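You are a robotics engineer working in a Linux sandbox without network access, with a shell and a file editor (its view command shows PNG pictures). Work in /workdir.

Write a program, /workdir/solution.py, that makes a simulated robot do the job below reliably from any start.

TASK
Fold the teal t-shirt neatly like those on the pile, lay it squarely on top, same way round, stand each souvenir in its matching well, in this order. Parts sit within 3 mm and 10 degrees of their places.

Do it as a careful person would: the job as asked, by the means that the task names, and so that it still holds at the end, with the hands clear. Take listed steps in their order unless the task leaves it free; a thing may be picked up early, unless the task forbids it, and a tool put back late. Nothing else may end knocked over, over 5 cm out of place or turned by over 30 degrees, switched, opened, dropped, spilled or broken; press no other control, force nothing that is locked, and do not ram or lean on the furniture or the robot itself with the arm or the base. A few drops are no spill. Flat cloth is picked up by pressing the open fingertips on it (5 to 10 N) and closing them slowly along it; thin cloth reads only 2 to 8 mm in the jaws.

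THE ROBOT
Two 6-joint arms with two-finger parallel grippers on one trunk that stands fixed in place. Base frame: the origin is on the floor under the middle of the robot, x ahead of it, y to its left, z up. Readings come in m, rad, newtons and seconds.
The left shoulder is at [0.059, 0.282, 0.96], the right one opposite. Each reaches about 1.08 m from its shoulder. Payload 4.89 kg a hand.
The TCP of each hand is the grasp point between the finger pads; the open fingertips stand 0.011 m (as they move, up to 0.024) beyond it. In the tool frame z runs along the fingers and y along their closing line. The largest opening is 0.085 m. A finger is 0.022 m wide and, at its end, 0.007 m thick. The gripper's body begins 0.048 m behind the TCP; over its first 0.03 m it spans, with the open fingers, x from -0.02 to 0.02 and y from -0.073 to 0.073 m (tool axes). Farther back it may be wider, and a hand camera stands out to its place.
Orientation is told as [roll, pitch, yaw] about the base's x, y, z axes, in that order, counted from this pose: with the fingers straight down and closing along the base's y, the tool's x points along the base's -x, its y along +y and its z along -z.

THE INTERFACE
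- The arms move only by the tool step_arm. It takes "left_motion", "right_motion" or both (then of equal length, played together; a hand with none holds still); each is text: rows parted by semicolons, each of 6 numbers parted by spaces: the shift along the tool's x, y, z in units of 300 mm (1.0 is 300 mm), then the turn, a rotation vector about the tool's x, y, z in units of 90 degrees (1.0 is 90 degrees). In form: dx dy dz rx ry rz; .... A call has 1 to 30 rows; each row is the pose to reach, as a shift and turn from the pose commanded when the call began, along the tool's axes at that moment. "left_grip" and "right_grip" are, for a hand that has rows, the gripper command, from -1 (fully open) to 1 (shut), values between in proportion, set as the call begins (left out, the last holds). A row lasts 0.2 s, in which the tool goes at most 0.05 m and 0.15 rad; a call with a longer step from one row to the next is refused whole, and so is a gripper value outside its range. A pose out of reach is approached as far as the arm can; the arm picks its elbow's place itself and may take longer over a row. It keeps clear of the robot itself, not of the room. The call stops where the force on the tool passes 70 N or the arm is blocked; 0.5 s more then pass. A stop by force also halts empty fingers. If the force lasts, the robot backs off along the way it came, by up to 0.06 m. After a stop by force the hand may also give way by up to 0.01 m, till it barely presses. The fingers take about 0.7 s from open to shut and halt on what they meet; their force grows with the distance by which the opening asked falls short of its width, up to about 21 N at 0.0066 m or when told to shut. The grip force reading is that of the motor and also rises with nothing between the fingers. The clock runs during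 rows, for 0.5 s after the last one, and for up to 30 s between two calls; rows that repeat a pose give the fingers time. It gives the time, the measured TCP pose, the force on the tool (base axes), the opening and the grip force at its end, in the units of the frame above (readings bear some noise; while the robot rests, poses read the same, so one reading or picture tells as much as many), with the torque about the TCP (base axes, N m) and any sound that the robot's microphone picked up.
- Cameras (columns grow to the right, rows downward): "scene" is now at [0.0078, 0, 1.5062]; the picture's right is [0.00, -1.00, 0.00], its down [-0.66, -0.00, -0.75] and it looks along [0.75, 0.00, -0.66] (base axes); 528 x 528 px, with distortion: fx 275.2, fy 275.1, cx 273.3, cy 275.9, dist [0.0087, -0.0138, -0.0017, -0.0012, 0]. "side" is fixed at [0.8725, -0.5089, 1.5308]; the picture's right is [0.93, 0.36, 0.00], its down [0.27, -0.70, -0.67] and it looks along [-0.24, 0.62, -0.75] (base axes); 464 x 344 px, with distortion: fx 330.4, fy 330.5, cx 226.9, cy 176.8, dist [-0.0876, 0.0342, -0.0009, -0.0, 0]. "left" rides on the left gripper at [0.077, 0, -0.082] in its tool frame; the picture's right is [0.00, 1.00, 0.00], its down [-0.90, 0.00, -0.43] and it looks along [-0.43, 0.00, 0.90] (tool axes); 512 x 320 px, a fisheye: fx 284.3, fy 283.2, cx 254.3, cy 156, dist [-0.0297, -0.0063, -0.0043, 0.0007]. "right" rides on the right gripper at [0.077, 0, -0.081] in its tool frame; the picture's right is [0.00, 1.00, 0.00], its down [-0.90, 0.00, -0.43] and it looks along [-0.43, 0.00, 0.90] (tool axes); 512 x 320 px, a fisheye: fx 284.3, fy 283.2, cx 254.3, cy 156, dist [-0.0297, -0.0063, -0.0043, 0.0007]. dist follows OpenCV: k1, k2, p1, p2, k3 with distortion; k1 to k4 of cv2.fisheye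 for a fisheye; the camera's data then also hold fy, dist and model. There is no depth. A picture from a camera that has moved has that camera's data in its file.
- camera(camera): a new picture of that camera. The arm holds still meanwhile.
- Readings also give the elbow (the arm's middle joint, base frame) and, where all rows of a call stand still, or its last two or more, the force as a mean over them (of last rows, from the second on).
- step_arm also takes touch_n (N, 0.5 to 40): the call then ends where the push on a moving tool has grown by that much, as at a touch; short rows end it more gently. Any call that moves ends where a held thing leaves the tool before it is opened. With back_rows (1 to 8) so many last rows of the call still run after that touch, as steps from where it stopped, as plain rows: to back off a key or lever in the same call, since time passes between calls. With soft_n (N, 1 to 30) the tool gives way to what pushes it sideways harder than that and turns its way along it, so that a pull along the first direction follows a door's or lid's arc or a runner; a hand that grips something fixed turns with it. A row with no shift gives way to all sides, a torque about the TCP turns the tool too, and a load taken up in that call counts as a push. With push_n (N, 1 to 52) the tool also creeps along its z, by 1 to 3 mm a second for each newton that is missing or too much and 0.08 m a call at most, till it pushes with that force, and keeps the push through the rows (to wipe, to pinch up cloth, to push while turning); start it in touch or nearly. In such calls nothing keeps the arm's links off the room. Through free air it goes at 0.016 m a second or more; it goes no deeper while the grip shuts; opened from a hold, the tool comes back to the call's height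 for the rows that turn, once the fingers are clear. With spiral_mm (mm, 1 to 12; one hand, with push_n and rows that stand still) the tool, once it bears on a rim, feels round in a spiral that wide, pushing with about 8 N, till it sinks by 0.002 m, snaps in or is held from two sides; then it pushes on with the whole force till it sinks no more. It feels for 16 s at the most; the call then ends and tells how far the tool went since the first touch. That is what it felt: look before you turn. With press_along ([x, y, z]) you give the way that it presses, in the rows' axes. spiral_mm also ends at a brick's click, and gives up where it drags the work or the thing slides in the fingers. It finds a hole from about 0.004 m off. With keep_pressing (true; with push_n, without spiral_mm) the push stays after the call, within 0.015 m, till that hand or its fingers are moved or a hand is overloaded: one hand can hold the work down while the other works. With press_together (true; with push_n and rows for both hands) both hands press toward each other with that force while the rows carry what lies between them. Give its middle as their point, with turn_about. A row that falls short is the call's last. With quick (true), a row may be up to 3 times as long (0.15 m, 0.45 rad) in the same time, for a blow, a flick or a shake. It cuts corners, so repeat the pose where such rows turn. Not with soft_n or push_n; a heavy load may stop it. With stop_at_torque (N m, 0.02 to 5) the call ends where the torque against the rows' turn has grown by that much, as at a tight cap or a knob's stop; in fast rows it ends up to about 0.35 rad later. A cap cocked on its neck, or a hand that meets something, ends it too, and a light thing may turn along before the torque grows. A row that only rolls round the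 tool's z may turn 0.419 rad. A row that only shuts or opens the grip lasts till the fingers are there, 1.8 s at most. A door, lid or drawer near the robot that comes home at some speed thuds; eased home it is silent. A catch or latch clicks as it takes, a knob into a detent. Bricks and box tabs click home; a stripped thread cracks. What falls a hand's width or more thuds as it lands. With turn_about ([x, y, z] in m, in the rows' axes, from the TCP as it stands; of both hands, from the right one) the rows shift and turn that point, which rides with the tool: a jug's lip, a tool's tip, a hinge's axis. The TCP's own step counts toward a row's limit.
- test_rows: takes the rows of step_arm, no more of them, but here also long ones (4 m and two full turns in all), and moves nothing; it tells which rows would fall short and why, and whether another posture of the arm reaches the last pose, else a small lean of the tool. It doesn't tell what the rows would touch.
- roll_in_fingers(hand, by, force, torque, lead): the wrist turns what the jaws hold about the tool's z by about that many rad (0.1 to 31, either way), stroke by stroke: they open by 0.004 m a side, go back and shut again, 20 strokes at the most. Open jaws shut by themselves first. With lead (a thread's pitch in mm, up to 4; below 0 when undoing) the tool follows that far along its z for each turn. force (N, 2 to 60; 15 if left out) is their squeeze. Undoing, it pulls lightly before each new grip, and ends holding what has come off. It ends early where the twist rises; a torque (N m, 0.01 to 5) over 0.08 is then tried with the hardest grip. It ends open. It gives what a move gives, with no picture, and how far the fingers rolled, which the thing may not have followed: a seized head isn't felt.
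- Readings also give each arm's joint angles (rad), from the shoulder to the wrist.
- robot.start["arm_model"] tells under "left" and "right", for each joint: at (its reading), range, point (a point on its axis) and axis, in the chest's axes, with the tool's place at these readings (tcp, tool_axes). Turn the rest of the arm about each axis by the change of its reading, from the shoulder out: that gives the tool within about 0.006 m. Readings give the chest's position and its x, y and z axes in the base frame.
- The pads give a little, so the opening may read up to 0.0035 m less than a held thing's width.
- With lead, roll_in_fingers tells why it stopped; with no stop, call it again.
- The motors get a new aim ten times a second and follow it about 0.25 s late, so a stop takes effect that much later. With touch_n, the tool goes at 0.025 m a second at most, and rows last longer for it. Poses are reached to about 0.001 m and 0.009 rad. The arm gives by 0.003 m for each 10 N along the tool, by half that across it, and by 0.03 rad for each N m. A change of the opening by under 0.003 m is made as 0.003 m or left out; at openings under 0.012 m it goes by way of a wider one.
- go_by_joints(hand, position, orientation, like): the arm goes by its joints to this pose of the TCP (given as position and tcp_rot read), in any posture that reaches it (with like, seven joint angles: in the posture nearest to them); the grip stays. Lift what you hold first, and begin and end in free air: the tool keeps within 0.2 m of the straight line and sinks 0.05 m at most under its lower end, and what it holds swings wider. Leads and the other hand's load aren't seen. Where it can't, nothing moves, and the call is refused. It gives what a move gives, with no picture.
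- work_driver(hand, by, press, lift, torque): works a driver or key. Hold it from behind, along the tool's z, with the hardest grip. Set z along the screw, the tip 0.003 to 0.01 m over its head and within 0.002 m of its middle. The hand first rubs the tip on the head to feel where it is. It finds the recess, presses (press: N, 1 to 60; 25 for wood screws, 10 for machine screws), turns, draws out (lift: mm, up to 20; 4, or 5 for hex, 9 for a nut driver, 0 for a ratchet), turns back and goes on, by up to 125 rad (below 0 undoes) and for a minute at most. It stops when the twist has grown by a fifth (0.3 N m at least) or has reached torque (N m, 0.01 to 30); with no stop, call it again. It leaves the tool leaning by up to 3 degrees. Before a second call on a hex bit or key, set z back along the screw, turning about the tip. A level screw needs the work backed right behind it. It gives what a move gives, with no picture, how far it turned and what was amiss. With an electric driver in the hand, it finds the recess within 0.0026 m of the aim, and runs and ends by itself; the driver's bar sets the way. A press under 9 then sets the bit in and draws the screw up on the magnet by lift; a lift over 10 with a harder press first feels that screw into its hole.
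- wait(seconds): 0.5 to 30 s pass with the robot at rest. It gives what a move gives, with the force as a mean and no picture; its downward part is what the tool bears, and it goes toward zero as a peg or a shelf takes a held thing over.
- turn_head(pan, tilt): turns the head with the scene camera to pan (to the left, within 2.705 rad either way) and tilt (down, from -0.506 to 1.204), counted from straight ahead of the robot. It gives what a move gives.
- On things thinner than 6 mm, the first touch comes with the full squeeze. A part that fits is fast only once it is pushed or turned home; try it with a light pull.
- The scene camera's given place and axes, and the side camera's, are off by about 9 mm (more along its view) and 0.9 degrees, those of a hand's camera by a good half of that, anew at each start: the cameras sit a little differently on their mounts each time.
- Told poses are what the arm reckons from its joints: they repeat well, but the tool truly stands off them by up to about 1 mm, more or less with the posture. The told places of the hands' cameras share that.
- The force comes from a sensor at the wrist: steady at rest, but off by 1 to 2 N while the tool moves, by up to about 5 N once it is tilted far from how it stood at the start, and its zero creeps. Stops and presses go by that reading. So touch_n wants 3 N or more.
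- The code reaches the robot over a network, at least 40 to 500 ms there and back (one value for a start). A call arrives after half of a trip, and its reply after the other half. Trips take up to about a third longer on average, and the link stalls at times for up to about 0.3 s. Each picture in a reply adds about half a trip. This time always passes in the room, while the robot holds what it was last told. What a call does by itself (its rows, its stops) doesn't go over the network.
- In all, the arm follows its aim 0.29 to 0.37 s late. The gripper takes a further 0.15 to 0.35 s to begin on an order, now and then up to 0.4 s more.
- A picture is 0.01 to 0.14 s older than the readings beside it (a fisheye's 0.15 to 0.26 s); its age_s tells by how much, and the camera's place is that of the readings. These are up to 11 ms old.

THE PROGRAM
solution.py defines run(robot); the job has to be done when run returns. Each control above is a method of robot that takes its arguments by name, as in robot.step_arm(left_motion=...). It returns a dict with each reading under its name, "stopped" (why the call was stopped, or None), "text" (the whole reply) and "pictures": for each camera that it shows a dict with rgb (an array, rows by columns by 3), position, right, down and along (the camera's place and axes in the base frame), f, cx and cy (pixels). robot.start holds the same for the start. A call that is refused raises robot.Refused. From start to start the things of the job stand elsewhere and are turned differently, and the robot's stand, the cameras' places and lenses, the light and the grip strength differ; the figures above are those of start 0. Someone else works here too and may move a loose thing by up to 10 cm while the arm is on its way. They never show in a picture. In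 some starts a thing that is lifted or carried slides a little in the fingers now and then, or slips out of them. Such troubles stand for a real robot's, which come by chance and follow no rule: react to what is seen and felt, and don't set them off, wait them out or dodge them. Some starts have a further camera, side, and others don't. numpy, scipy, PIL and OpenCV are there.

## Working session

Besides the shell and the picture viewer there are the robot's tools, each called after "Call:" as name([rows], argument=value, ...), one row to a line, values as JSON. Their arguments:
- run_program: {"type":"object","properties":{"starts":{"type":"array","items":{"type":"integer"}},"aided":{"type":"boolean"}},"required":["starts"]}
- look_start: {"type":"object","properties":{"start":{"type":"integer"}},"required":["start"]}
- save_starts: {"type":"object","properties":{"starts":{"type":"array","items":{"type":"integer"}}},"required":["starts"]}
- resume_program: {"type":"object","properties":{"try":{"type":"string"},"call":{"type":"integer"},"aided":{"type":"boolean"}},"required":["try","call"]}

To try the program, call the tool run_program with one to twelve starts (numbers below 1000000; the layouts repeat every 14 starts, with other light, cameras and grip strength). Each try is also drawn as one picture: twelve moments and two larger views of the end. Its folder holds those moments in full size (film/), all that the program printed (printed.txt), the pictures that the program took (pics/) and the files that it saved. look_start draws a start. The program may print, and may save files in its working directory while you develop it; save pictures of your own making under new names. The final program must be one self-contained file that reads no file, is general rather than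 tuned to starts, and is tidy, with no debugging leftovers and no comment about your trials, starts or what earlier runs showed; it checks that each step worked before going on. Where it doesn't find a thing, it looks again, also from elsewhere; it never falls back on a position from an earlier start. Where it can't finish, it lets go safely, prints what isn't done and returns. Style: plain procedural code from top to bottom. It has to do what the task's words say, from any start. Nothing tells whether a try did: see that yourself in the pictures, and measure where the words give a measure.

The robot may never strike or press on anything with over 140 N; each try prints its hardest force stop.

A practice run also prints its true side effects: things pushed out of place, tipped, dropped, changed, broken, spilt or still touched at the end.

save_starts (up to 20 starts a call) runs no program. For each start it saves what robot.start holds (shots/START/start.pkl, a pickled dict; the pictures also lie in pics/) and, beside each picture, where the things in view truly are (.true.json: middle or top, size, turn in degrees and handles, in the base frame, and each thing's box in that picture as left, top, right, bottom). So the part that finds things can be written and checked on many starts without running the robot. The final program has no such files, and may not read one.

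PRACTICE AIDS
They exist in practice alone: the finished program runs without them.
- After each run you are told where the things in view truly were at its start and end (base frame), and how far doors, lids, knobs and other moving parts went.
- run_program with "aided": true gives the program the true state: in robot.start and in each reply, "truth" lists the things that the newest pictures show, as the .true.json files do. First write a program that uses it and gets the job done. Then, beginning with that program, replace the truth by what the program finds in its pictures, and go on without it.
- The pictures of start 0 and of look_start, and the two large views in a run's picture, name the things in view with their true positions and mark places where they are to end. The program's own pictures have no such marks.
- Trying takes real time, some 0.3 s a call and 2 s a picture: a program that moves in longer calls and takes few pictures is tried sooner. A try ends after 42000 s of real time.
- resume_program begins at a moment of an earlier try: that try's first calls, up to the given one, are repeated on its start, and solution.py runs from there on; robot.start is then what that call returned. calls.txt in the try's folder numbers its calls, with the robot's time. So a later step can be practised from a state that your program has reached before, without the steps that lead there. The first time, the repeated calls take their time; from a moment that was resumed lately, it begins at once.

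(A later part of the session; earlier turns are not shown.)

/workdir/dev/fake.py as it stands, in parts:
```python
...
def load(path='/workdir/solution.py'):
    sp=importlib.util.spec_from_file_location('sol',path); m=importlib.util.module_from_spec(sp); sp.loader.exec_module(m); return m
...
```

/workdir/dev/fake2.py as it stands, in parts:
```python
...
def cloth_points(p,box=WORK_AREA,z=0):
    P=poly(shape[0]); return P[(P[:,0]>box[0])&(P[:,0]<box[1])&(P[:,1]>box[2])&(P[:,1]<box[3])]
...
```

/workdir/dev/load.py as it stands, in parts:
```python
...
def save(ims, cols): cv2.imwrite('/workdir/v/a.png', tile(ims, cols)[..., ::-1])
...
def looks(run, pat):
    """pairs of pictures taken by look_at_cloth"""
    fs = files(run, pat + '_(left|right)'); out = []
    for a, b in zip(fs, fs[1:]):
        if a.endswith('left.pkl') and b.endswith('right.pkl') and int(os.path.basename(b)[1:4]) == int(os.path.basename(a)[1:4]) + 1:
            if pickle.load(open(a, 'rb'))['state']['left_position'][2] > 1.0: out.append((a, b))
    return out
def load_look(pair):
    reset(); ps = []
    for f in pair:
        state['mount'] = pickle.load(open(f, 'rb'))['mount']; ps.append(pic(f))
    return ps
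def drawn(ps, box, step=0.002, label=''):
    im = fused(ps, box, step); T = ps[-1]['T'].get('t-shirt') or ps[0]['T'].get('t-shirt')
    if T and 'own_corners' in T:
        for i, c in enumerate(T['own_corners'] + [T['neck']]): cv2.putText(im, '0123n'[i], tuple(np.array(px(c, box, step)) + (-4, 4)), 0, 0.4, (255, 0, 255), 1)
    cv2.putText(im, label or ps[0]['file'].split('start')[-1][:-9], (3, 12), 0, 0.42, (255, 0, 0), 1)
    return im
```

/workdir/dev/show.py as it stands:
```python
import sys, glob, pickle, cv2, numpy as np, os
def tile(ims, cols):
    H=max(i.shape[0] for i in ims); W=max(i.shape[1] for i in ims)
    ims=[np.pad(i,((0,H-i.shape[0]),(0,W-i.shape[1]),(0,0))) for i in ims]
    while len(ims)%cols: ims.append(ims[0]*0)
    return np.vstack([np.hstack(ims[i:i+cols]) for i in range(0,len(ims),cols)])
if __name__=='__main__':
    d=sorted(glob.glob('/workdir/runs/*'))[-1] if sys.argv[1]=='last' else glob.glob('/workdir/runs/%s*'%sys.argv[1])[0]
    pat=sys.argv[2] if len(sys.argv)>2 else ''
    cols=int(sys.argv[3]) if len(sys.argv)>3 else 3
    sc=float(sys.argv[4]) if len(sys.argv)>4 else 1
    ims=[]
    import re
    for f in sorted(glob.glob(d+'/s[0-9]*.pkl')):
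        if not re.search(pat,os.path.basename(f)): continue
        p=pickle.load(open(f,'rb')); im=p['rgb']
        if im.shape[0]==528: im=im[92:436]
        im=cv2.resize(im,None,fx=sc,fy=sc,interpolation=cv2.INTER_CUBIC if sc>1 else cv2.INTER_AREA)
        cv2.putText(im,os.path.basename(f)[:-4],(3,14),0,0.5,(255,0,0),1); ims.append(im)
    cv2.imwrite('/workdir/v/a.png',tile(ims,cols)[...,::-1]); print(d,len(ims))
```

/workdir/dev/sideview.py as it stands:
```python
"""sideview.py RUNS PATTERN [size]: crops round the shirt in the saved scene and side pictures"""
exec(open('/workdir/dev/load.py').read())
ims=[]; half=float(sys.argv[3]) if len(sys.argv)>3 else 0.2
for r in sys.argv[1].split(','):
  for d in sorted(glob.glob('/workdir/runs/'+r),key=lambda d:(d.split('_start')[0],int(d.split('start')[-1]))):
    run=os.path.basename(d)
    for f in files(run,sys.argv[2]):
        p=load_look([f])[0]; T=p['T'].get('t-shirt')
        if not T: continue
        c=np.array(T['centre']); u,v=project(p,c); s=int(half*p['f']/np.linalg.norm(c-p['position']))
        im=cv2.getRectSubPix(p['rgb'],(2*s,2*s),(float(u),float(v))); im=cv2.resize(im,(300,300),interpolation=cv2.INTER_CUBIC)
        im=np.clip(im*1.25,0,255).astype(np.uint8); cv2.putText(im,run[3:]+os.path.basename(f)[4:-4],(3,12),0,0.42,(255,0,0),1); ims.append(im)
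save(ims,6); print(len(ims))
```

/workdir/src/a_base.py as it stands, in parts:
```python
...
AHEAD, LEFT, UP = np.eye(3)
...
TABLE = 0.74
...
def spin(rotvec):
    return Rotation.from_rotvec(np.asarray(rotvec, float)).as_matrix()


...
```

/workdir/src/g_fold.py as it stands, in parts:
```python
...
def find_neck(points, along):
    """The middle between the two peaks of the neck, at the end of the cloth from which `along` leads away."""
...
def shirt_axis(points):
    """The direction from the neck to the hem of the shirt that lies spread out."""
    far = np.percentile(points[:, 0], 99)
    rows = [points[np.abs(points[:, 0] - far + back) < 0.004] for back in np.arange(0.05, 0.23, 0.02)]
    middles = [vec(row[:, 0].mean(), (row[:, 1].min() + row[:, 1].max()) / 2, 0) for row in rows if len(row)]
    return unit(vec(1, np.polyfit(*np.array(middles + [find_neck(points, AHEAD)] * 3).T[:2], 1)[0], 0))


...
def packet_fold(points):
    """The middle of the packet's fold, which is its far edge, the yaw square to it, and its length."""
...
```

```bash
cd /workdir && python3 dev/sideview.py '019_*' 'result_(side|scene)' 0.19
```

```text
24
```

View /workdir/v/a.png

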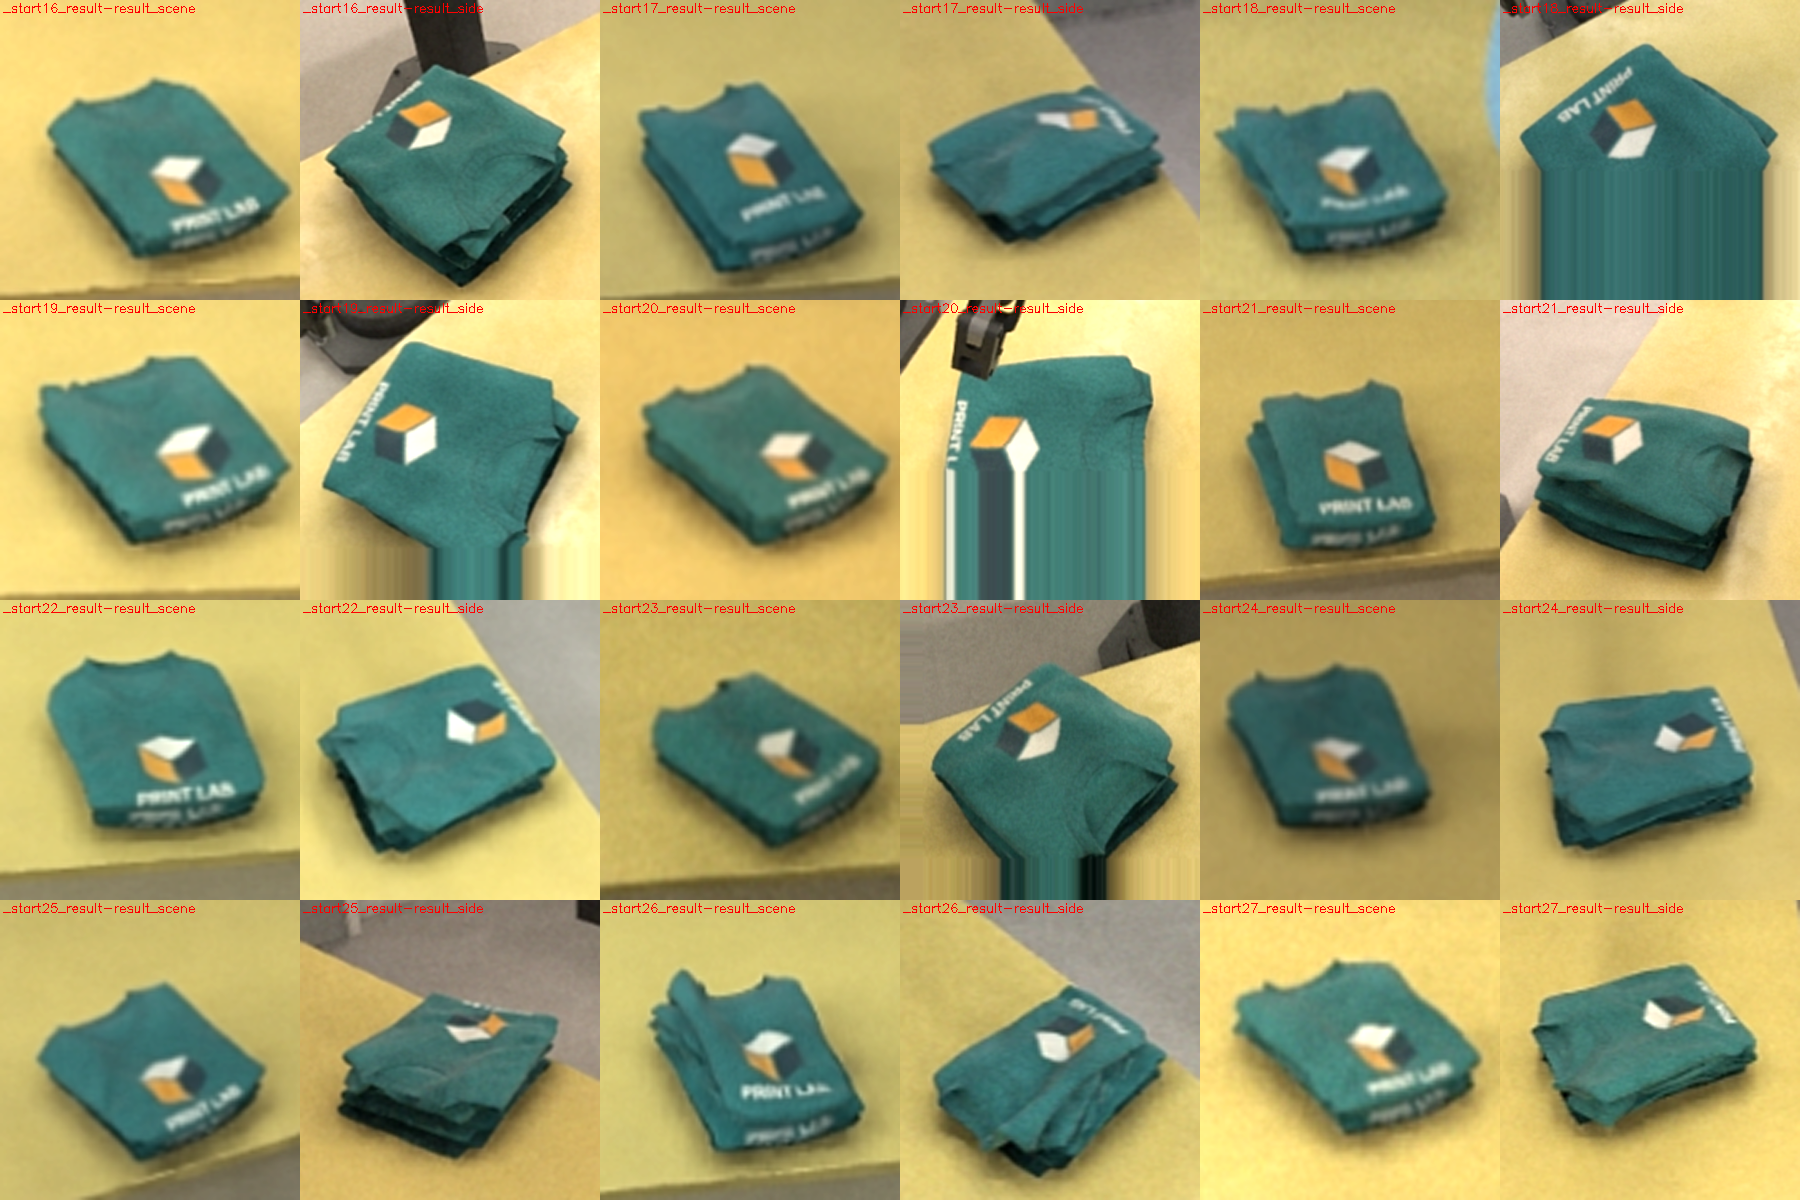

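```bash
cd /workdir && python3 dev/onpile.py '019_*'; for s in 16 20 25 18 19 22 23 24 27; do echo "--- $s"; grep -E '\] (frame|side|half|packet|tips|hem\?|taut) ' runs/019_start$s/log.txt | cut -d']' -f2- | cut -c1-190; done
```

```text
019_start16 h0 [0.106, 0.01, 0.786] h1 [0.118, -0.038, 0.787] n [0.112, -0.006, 0.799] top 0.818
019_start17 h0 [0.075, 0.051, 0.783] h1 [0.085, -0.071, 0.788] n [0.131, 0.001, 0.772] top 0.831
019_start18 h0 [0.109, 0.097, 0.784] h1 [0.092, -0.029, 0.799] n [0.13, -0.014, 0.773] top 0.818
019_start19 h0 [0.136, 0.06, 0.787] h1 [0.13, -0.068, 0.779] n [0.117, -0.009, 0.793] top 0.813
019_start20 h0 [0.131, 0.045, 0.78] h1 [0.106, -0.059, 0.785] n [0.109, -0.02, 0.795] top 0.82
019_start21 h0 [0.105, 0.012, 0.793] h1 [0.123, -0.02, 0.787] n [0.119, -0.019, 0.793] top 0.825
019_start22 h0 [0.113, 0.021, 0.79] h1 [0.124, -0.055, 0.791] n [0.115, -0.002, 0.805] top 0.822
019_start23 h0 [0.064, 0.023, 0.813] h1 [0.088, -0.07, 0.791] n [0.112, 0.01, 0.782] top 0.825
019_start24 h0 [0.119, 0.016, 0.78] h1 [0.09, -0.044, 0.795] n [0.115, -0.002, 0.797] top 0.823
019_start25 h0 [0.111, 0.016, 0.787] h1 [0.122, -0.067, 0.794] n [0.104, 0.006, 0.798] top 0.82
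019_start26 h0 [0.109, 0.064, 0.782] h1 [0.09, -0.033, 0.792] n [0.132, -0.021, 0.771] top 0.834
019_start27 h0 [0.134, 0.06, 0.778] h1 [0.084, -0.044, 0.806] n [0.127, -0.005, 0.784] top 0.821
--- 16
 tips 0.5083
 taut 0.5061 [1.0, -1.3, 0.4] [0.2, 3.2, -1.2] 0.0041 0.0041
 hem? 0.3268 1.0174 0.0
 taut 0.3161 [0.6, -0.4, 0.6] [0.7, 3.3, -1.2] 0.0036 0.0043
 frame [0.5642, -0.0037, 0.0] [0.9991, -0.0433, 0.0] length 0.4557 widths [[-179, 192], [-218, 183], [-175, 161], [-169, 161], [-162, 163]]
 side right {'left': [0.109, 0.212, 0.029], 'right': [0.421, 0.155, 0.039]}
 frame [0.5753, -0.0116, 0.0] [0.9991, -0.0433, 0.0] length 0.4507 widths [[-110, 200], [-100, 183], [-91, 165], [-81, 170], [-70, 175]]
 side left {'right': [0.073, 0.191, 0.05], 'left': [0.4, 0.173, 0.021]}
 frame [0.5761, -0.0154, 0.0] [0.9991, -0.0433, 0.0] length 0.4514 widths [[-108, 104], [-98, 95], [-87, 93], [-73, 92], [-62, 89]]
 half [0.5761, -0.0154, 0.0] [0.9991, -0.0433, 0.0] length 0.4514 0.4013 -0.0557 0.0847 [[0.32, -0.22, -0.92], [0.32, 0.22, -0.92]]
 packet [0.7609, -0.0288, 0.0] -0.0614 0.1944 neck [-0.2067, 0.0092, 0.0]
--- 20
 tips 0.4958
 taut 0.4947 [-1.2, -3.1, 0.0] [1.8, 0.5, -0.6] 0.004 0.0043
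 hem? 0.3355 1.0352 0.0
 taut 0.3212 [-0.6, -3.4, 0.1] [2.0, 0.3, 0.0] 0.0036 0.004
 frame [0.6084, 0.0042, 0.0] [0.9986, -0.0537, 0.0] length 0.4496 widths [[-177, 189], [-205, 185], [-176, 165], [-172, 164], [-168, 165]]
 side right {'left': [0.091, 0.211, 0.03], 'right': [0.409, 0.165, 0.029]}
 frame [0.6167, -0.0001, 0.0] [0.9986, -0.0537, 0.0] length 0.4469 widths [[-115, 189], [-106, 185], [-98, 166], [-90, 166], [-82, 168]]
 side left {'right': [0.08, 0.191, 0.05], 'left': [0.4, 0.165, 0.029]}
 frame [0.6198, -0.006, 0.0] [0.9986, -0.0537, 0.0] length 0.447 widths [[-113, 109], [-100, 105], [-90, 104], [-78, 100], [-68, 95]]
 half [0.6198, -0.006, 0.0] [0.9986, -0.0537, 0.0] length 0.447 0.3991 -0.0612 0.0931 [[0.44, -0.3, -0.85], [0.38, 0.26, -0.89]]
 packet [0.8127, -0.0074, 0.0] 0.0193 0.2 neck [-0.209, -0.0015, 0.0]
--- 25
 tips 0.5152
 taut 0.5049 [-0.5, -3.1, -0.8] [-1.1, 1.1, -0.1] 0.0036 0.0033
 hem? 0.3419 1.0429 0.0
 taut 0.329 [0.2, -1.6, -0.6] [-2.3, -0.1, -0.4] 0.0033 0.0036
 frame [0.5738, 0.0174, 0.0] [0.9954, -0.0963, 0.0] length 0.4495 widths [[-174, 199], [-207, 195], [-167, 174], [-165, 172], [-163, 172]]
 side right {'left': [0.095, 0.214, 0.027], 'right': [0.414, 0.161, 0.033]}
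 frame [0.5851, 0.0174, 0.0] [0.9954, -0.0963, 0.0] length 0.4473 widths [[-110, 201], [-104, 187], [-95, 172], [-85, 173], [-78, 177]]
 side left {'right': [0.075, 0.195, 0.046], 'left': [0.388, 0.176, 0.018]}
 frame [0.5846, 0.0035, 0.0] [0.9954, -0.0963, 0.0] length 0.4487 widths [[-102, 111], [-90, 106], [-77, 110], [-63, 112], [-50, 112]]
 half [0.5846, 0.0035, 0.0] [0.9954, -0.0963, 0.0] length 0.4487 0.397 -0.0464 0.1088 [[0.32, -0.22, -0.92], [0.32, 0.22, -0.92]]
 packet [0.7684, -0.02, 0.0] -0.1159 0.1992 neck [-0.2058, 0.0172, 0.0]
--- 18
 tips 0.5314
 taut 0.5147 [1.3, -2.5, -1.3] [-0.6, 2.9, -0.2] 0.0027 0.0036
 hem? 0.3307 1.034 0.0
 taut 0.3246 [-0.8, -0.9, -2.0] [-1.7, 0.3, 0.1] 0.0036 0.0032
 frame [0.5726, 0.0016, 0.0] [0.999, -0.0454, 0.0] length 0.4563 widths [[-178, 171], [-199, 194], [-165, 168], [-164, 166], [-161, 161]]
 side right {'left': [0.089, 0.203, 0.038], 'right': [0.415, 0.162, 0.032]}
 frame [0.5835, -0.0047, 0.0] [0.999, -0.0454, 0.0] length 0.4537 widths [[-110, 173], [-107, 193], [-103, 164], [-99, 164], [-92, 157]]
 side left {'right': [0.092, 0.199, 0.042], 'left': [0.411, 0.153, 0.041]}
 frame [0.5864, -0.009, 0.0] [0.999, -0.0454, 0.0] length 0.4528 widths [[-106, 99], [-102, 97], [-97, 95], [-91, 92], [-82, 79]]
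 half [0.5864, -0.009, 0.0] [0.999, -0.0454, 0.0] length 0.4528 0.4127 -0.0768 0.0734 [[0.27, -0.7, -0.67], [0.2, 0.53, -0.83]]
 packet [0.8028, -0.0174, 0.0] -0.0834 0.1973 neck [-0.2341, -0.0085, 0.0]
--- 19
 tips 0.5235
 taut 0.5165 [0.2, -2.0, -0.8] [-2.1, 2.1, -0.6] 0.004 0.0044
 hem? 0.3275 1.0317 0.0
 taut 0.3151 [-0.5, -1.1, -0.7] [-2.8, 0.8, 1.2] 0.004 0.0036
 frame [0.6098, 0.0122, 0.0] [0.9982, -0.0595, 0.0] length 0.4435 widths [[-198, 173], [-204, 188], [-175, 165], [-170, 162], [-166, 162]]
 side right {'left': [0.085, 0.213, 0.028], 'right': [0.407, 0.167, 0.027]}
 frame [0.6171, 0.0163, 0.0] [0.9982, -0.0595, 0.0] length 0.4408 widths [[-107, 161], [-104, 182], [-99, 157], [-94, 152], [-82, 148]]
 side left {'right': [0.094, 0.186, 0.055], 'left': [0.402, 0.144, 0.05]}
 frame [0.625, 0.002, 0.0] [0.9982, -0.0595, 0.0] length 0.4433 widths [[-104, 115], [-94, 112], [-83, 117], [-70, 122], [-54, 120]]
 half [0.625, 0.002, 0.0] [0.9982, -0.0595, 0.0] length 0.4433 0.3957 -0.0491 0.1214 [[0.35, -0.48, -0.8], [0.37, 0.51, -0.78]]
 packet [0.8299, -0.0069, 0.0] -0.045 0.2087 neck [-0.2137, 0.0003, 0.0]
--- 22
 tips 0.4934
 taut 0.4949 [0.5, -2.6, -0.4] [0.3, 3.8, -0.5] 0.0044 0.004
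 hem? 0.3334 1.0422 0.0
 taut 0.3203 [1.3, -2.1, 0.3] [0.1, 3.2, -1.2] 0.004 0.0036
 frame [0.6034, 0.0085, 0.0] [0.9984, -0.0573, 0.0] length 0.4555 widths [[-171, 183], [-197, 187], [-170, 164], [-167, 165], [-163, 162]]
 side right {'left': [0.092, 0.199, 0.042], 'right': [0.418, 0.158, 0.036]}
 frame [0.61, 0.0075, 0.0] [0.9984, -0.0573, 0.0] length 0.4543 widths [[-112, 182], [-107, 182], [-101, 161], [-94, 162], [-88, 159]]
 side left {'right': [0.083, 0.188, 0.053], 'left': [0.405, 0.157, 0.037]}
 frame [0.6155, -0.0001, 0.0] [0.9984, -0.0573, 0.0] length 0.4573 widths [[-106, 115], [-102, 114], [-89, 112], [-79, 113], [-69, 109]]
 half [0.6155, -0.0001, 0.0] [0.9984, -0.0573, 0.0] length 0.4573 0.4051 -0.0631 0.1076 [[0.36, -0.56, -0.75], [0.34, 0.53, -0.78]]
 packet [0.8086, 0.0003, 0.0] 0.0763 0.2079 neck [-0.2082, 0.0079, 0.0]
--- 23
 tips 0.5166
 taut 0.5026 [-0.3, -4.1, 0.7] [-1.5, 3.1, -1.1] 0.0037 0.0031
 hem? 0.3222 1.0313 0.0
 taut 0.3343 [-1.6, -2.9, 0.4] [-0.9, 0.2, -1.9] 0.0031 0.0031
 frame [0.5955, 0.0208, 0.0] [0.9958, -0.0914, 0.0] length 0.4535 widths [[-179, 175], [-201, 188], [-169, 164], [-164, 159], [-161, 157]]
 side right {'left': [0.09, 0.206, 0.035], 'right': [0.419, 0.157, 0.037]}
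 frame [0.6033, 0.018, 0.0] [0.9958, -0.0914, 0.0] length 0.4423 widths [[-103, 178], [-101, 183], [-92, 164], [-81, 162], [-62, 162]]
 side left {'right': [0.089, 0.19, 0.051], 'left': [0.397, 0.163, 0.031]}
 frame [0.6075, 0.018, 0.0] [0.9958, -0.0914, 0.0] length 0.4472 widths [[-103, 104], [-97, 105], [-86, 98], [-75, 91], [-58, 87]]
 half [0.6075, 0.018, 0.0] [0.9958, -0.0914, 0.0] length 0.4472 0.4031 -0.0501 0.0824 [[0.34, -0.6, -0.72], [0.29, 0.52, -0.8]]
 packet [0.8163, 0.0039, 0.0] -0.0229 0.1855 neck [-0.2227, 0.0126, 0.0]
--- 24
 tips 0.5016
 taut 0.4903 [-0.9, -1.9, 0.6] [0.4, 2.4, 1.1] 0.0053 0.0044
 hem? 0.3306 1.0512 0.0
 taut 0.3238 [-0.8, -0.2, 1.1] [0.1, 1.9, 1.3] 0.0033 0.0035
 frame [0.6077, 0.0194, 0.0] [0.9962, -0.0868, 0.0] length 0.4549 widths [[-188, 176], [-260, 181], [-173, 160], [-168, 161], [-162, 160]]
 side right {'left': [0.123, 0.256, -0.015], 'right': [0.418, 0.157, 0.037]}
 frame [0.6165, 0.0104, 0.0] [0.9962, -0.0868, 0.0] length 0.4595 widths [[-95, 183], [-90, 184], [-88, 165], [-83, 168], [-80, 166]]
 side left {'right': [0.083, 0.188, 0.053], 'left': [0.403, 0.165, 0.029]}
 frame [0.624, -0.0137, 0.0] [0.9962, -0.0868, 0.0] length 0.4599 widths [[-87, 109], [-76, 110], [-63, 115], [-52, 116], [-40, 114]]
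 half [0.624, -0.0137, 0.0] [0.9962, -0.0868, 0.0] length 0.4599 0.3975 -0.0367 0.1107 [[0.42, -0.58, -0.7], [0.35, 0.48, -0.8]]
 packet [0.821, -0.0268, 0.0] -0.1468 0.1872 neck [-0.21, -0.0037, 0.0]
--- 27
 tips 0.5123
 taut 0.5011 [-0.1, -3.3, 0.9] [-0.1, 2.5, -1.0] 0.0036 0.0044
 hem? 0.3198 1.0266 0.0
 taut 0.3197 [-0.6, -1.3, 1.2] [-1.9, 0.7, -1.2] 0.006 0.0032
 frame [0.6094, -0.0253, 0.0] [0.9999, 0.0126, 0.0] length 0.4565 widths [[-173, 182], [-188, 191], [-167, 164], [-164, 161], [-157, 164]]
 side left {'right': [0.089, 0.201, 0.04], 'left': [0.415, 0.161, 0.033]}
 frame [0.616, -0.0231, 0.0] [0.9999, 0.0126, 0.0] length 0.4488 widths [[-169, 106], [-182, 99], [-163, 92], [-162, 83], [-155, 78]]
 side right {'left': [0.091, 0.182, 0.059], 'right': [0.412, 0.151, 0.043]}
 frame [0.6228, -0.0117, 0.0] [0.9999, 0.0126, 0.0] length 0.4522 widths [[-121, 103], [-124, 90], [-121, 79], [-120, 64], [-116, 55]]
 half [0.6228, -0.0117, 0.0] [0.9999, 0.0126, 0.0] length 0.4522 0.3972 -0.1133 0.0509 [[0.4, -0.56, -0.72], [0.33, 0.46, -0.83]]
 packet [0.8299, -0.0101, 0.0] 0.1335 0.2075 neck [-0.217, 0.0177, 0.0]
```

View /workdir/v/a.png

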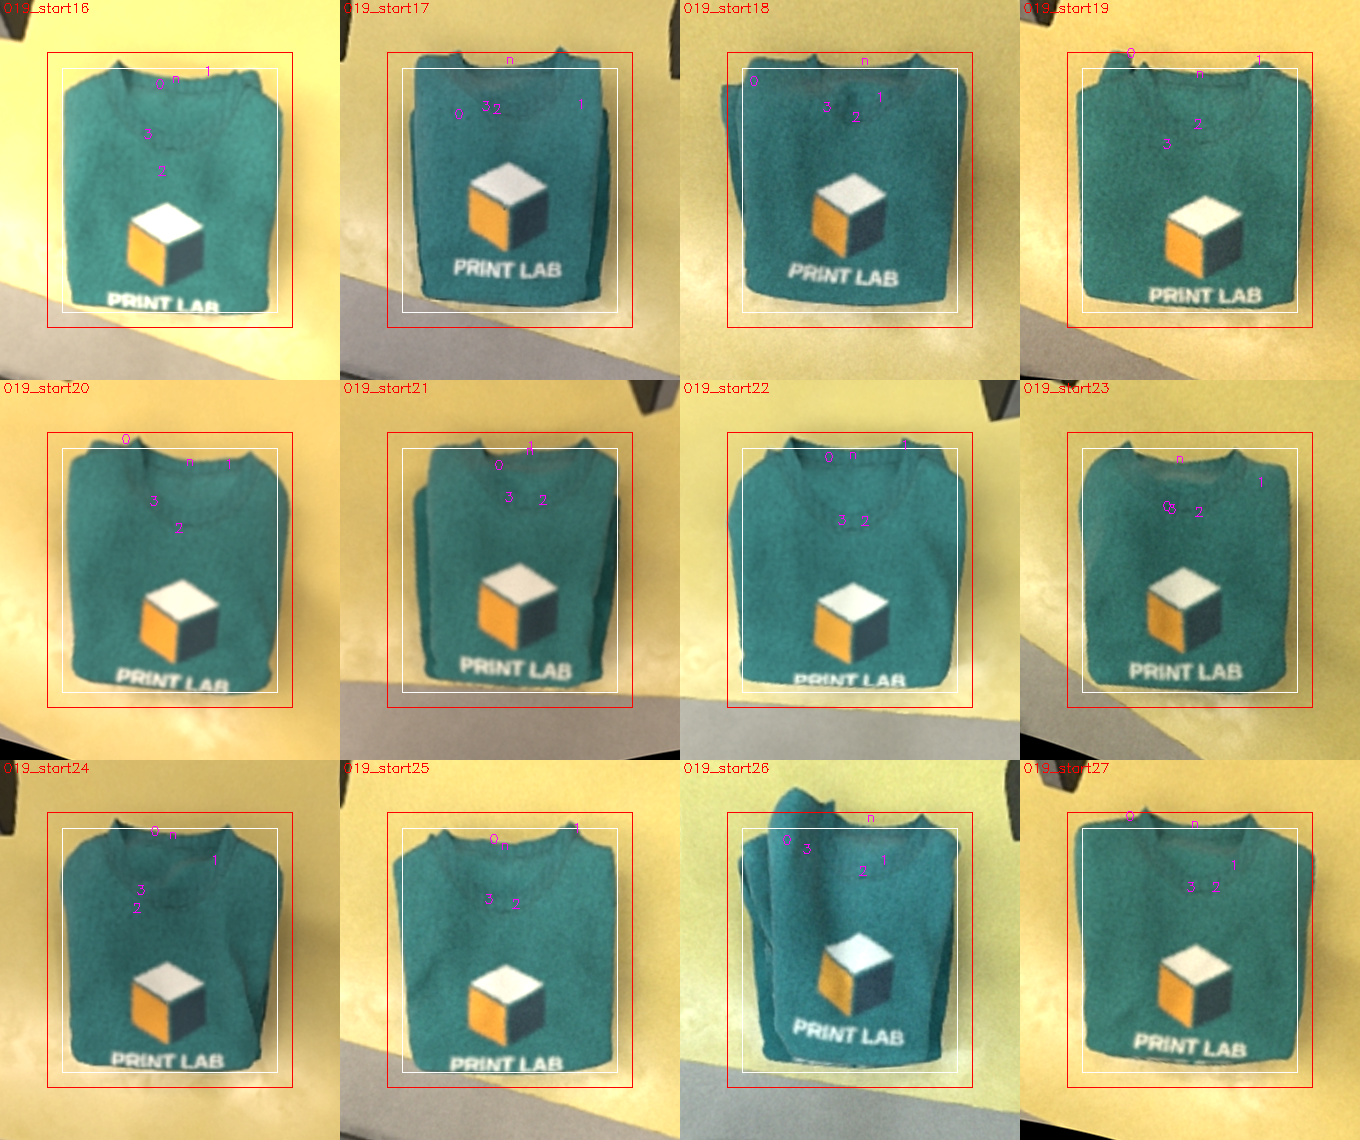

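```bash
cd /workdir && cat > dev/checks.py <<'EOF'
"""checks.py RUNS: measures of the spread shirt, the packet and the finished pile"""
exec(open('/workdir/dev/load.py').read())
ims=[]
for r in sys.argv[1].split(','):
  for d in sorted(glob.glob('/workdir/runs/'+r),key=lambda d:(d.split('_start')[0],int(d.split('start')[-1]))):
    run=os.path.basename(d); L=looks(run,'sides'); H=looks(run,'half')
    if not L: continue
    ps=load_look(L[0]); pts=cloth_points(ps); along=shirt_axis(pts); neck=find_neck(pts,along)
    up,aside=(pts-neck)@along,(pts-neck)@np.cross(UP,along)
    sl=[(aside*s)[up<0.22].max()-(aside*s)[np.abs(up-0.3)<0.03].max() for s in (1,-1)]
    ar=[((up<0.24)&(aside*s>(aside*s)[np.abs(up-0.3)<0.03].max())).sum()*0.04 for s in (1,-1)]
    txt='%s len %.3f sleeves %s %s body %.3f area %.4f'%(run,up.max(),np.round(sl,3),np.round(ar),np.ptp(aside[np.abs(up-0.3)<0.03]),len(pts)*4e-6)
    ims.append(drawn(ps,(0.5,1.12,-0.3,0.3),0.002,run+' %d %d'%tuple(ar)))
    if H:
        ps=load_look(H[-1]); pts=cloth_points(ps,z=TABLE+0.012); fold,yaw,w=packet_fold(pts); q=(pts-fold)@spin(UP*yaw)
        txt+=' | packet w %.3f len %.3f y %.3f %.3f fill %.2f area %.4f'%(w,-q[:,0].min(),q[:,1].min(),q[:,1].max(),len(q)*4e-6/np.ptp(q[:,0])/np.ptp(q[:,1]),len(q)*4e-6)
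    print(txt)
save(ims,6)
EOF
python3 dev/checks.py '018_*,019_*'
```

```text
018_start0 len 0.456 sleeves [0.079 0.119] [ 89. 137.] body 0.248 area 0.1189 | packet w 0.188 len 0.195 y -0.112 0.099 fill 0.78 area 0.0342
018_start1 len 0.449 sleeves [0.036 0.092] [29. 98.] body 0.327 area 0.1487 | packet w 0.162 len 0.215 y -0.082 0.110 fill 0.82 area 0.0342
018_start2 len 0.451 sleeves [0.038 0.086] [25. 77.] body 0.326 area 0.1448 | packet w 0.177 len 0.215 y -0.105 0.098 fill 0.88 area 0.0389
018_start3 len 0.437 sleeves [0.071 0.088] [ 79. 111.] body 0.251 area 0.1145 | packet w 0.214 len 0.220 y -0.109 0.110 fill 0.85 area 0.0420
018_start4 len 0.450 sleeves [0.029 0.087] [27. 76.] body 0.337 area 0.1492 | packet w 0.170 len 0.229 y -0.092 0.111 fill 0.81 area 0.0391
018_start5 len 0.459 sleeves [0.041 0.054] [34. 48.] body 0.342 area 0.1545 | packet w 0.170 len 0.207 y -0.087 0.116 fill 0.82 area 0.0352
018_start6 len 0.426 sleeves [0.072 0.1  ] [ 73. 135.] body 0.255 area 0.1140 | packet w 0.189 len 0.215 y -0.108 0.106 fill 0.82 area 0.0390
018_start7 len 0.450 sleeves [0.031 0.038] [27. 37.] body 0.337 area 0.1474 | packet w 0.206 len 0.211 y -0.108 0.106 fill 0.88 area 0.0403
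018_start8 len 0.450 sleeves [0.085 0.058] [69. 39.] body 0.330 area 0.1462 | packet w 0.169 len 0.217 y -0.135 0.099 fill 0.72 area 0.0374
018_start9 len 0.445 sleeves [0.071 0.087] [85. 96.] body 0.256 area 0.1156 | packet w 0.194 len 0.209 y -0.100 0.105 fill 0.87 area 0.0385
018_start10 len 0.452 sleeves [0.015 0.085] [ 4. 73.] body 0.346 area 0.1481 | packet w 0.196 len 0.209 y -0.100 0.111 fill 0.85 area 0.0380
018_start11 len 0.464 sleeves [0.02  0.097] [17. 90.] body 0.346 area 0.1601 | packet w 0.190 len 0.198 y -0.098 0.111 fill 0.85 area 0.0364
019_start16 len 0.456 sleeves [0.035 0.051] [33. 53.] body 0.333 area 0.1502 | packet w 0.194 len 0.209 y -0.103 0.116 fill 0.87 area 0.0406
019_start17 len 0.453 sleeves [0.042 0.096] [34. 90.] body 0.338 area 0.1540 | packet w 0.164 len 0.238 y -0.088 0.097 fill 0.91 area 0.0403
019_start18 len 0.456 sleeves [0.043 0.047] [36. 43.] body 0.333 area 0.1497 | packet w 0.197 len 0.234 y -0.114 0.102 fill 0.91 area 0.0463
019_start19 len 0.443 sleeves [0.038 0.05 ] [33. 47.] body 0.336 area 0.1481 | packet w 0.209 len 0.216 y -0.108 0.118 fill 0.90 area 0.0441
019_start20 len 0.450 sleeves [0.036 0.046] [30. 42.] body 0.340 area 0.1504 | packet w 0.200 len 0.210 y -0.118 0.111 fill 0.89 area 0.0429
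019_start21 len 0.445 sleeves [0.032 0.046] [26. 37.] body 0.339 area 0.1461 | packet w 0.156 len 0.218 y -0.080 0.105 fill 0.88 area 0.0356
019_start22 len 0.456 sleeves [0.035 0.039] [30. 36.] body 0.335 area 0.1484 | packet w 0.208 len 0.207 y -0.108 0.119 fill 0.90 area 0.0431
019_start23 len 0.454 sleeves [0.043 0.049] [40. 44.] body 0.328 area 0.1475 | packet w 0.185 len 0.224 y -0.099 0.113 fill 0.90 area 0.0430
019_start24 len 0.455 sleeves [0.034 0.096] [27. 98.] body 0.332 area 0.1532 | packet w 0.187 len 0.211 y -0.104 0.104 fill 0.89 area 0.0395
019_start25 len 0.449 sleeves [0.039 0.058] [35. 52.] body 0.340 area 0.1517 | packet w 0.199 len 0.207 y -0.105 0.117 fill 0.88 area 0.0413
019_start26 len 0.453 sleeves [0.031 0.058] [26. 50.] body 0.340 area 0.1509 | packet w 0.158 len 0.234 y -0.080 0.114 fill 0.82 area 0.0375
019_start27 len 0.457 sleeves [0.046 0.029] [37. 31.] body 0.328 area 0.1472 | packet w 0.208 len 0.217 y -0.108 0.125 fill 0.88 area 0.0450
```

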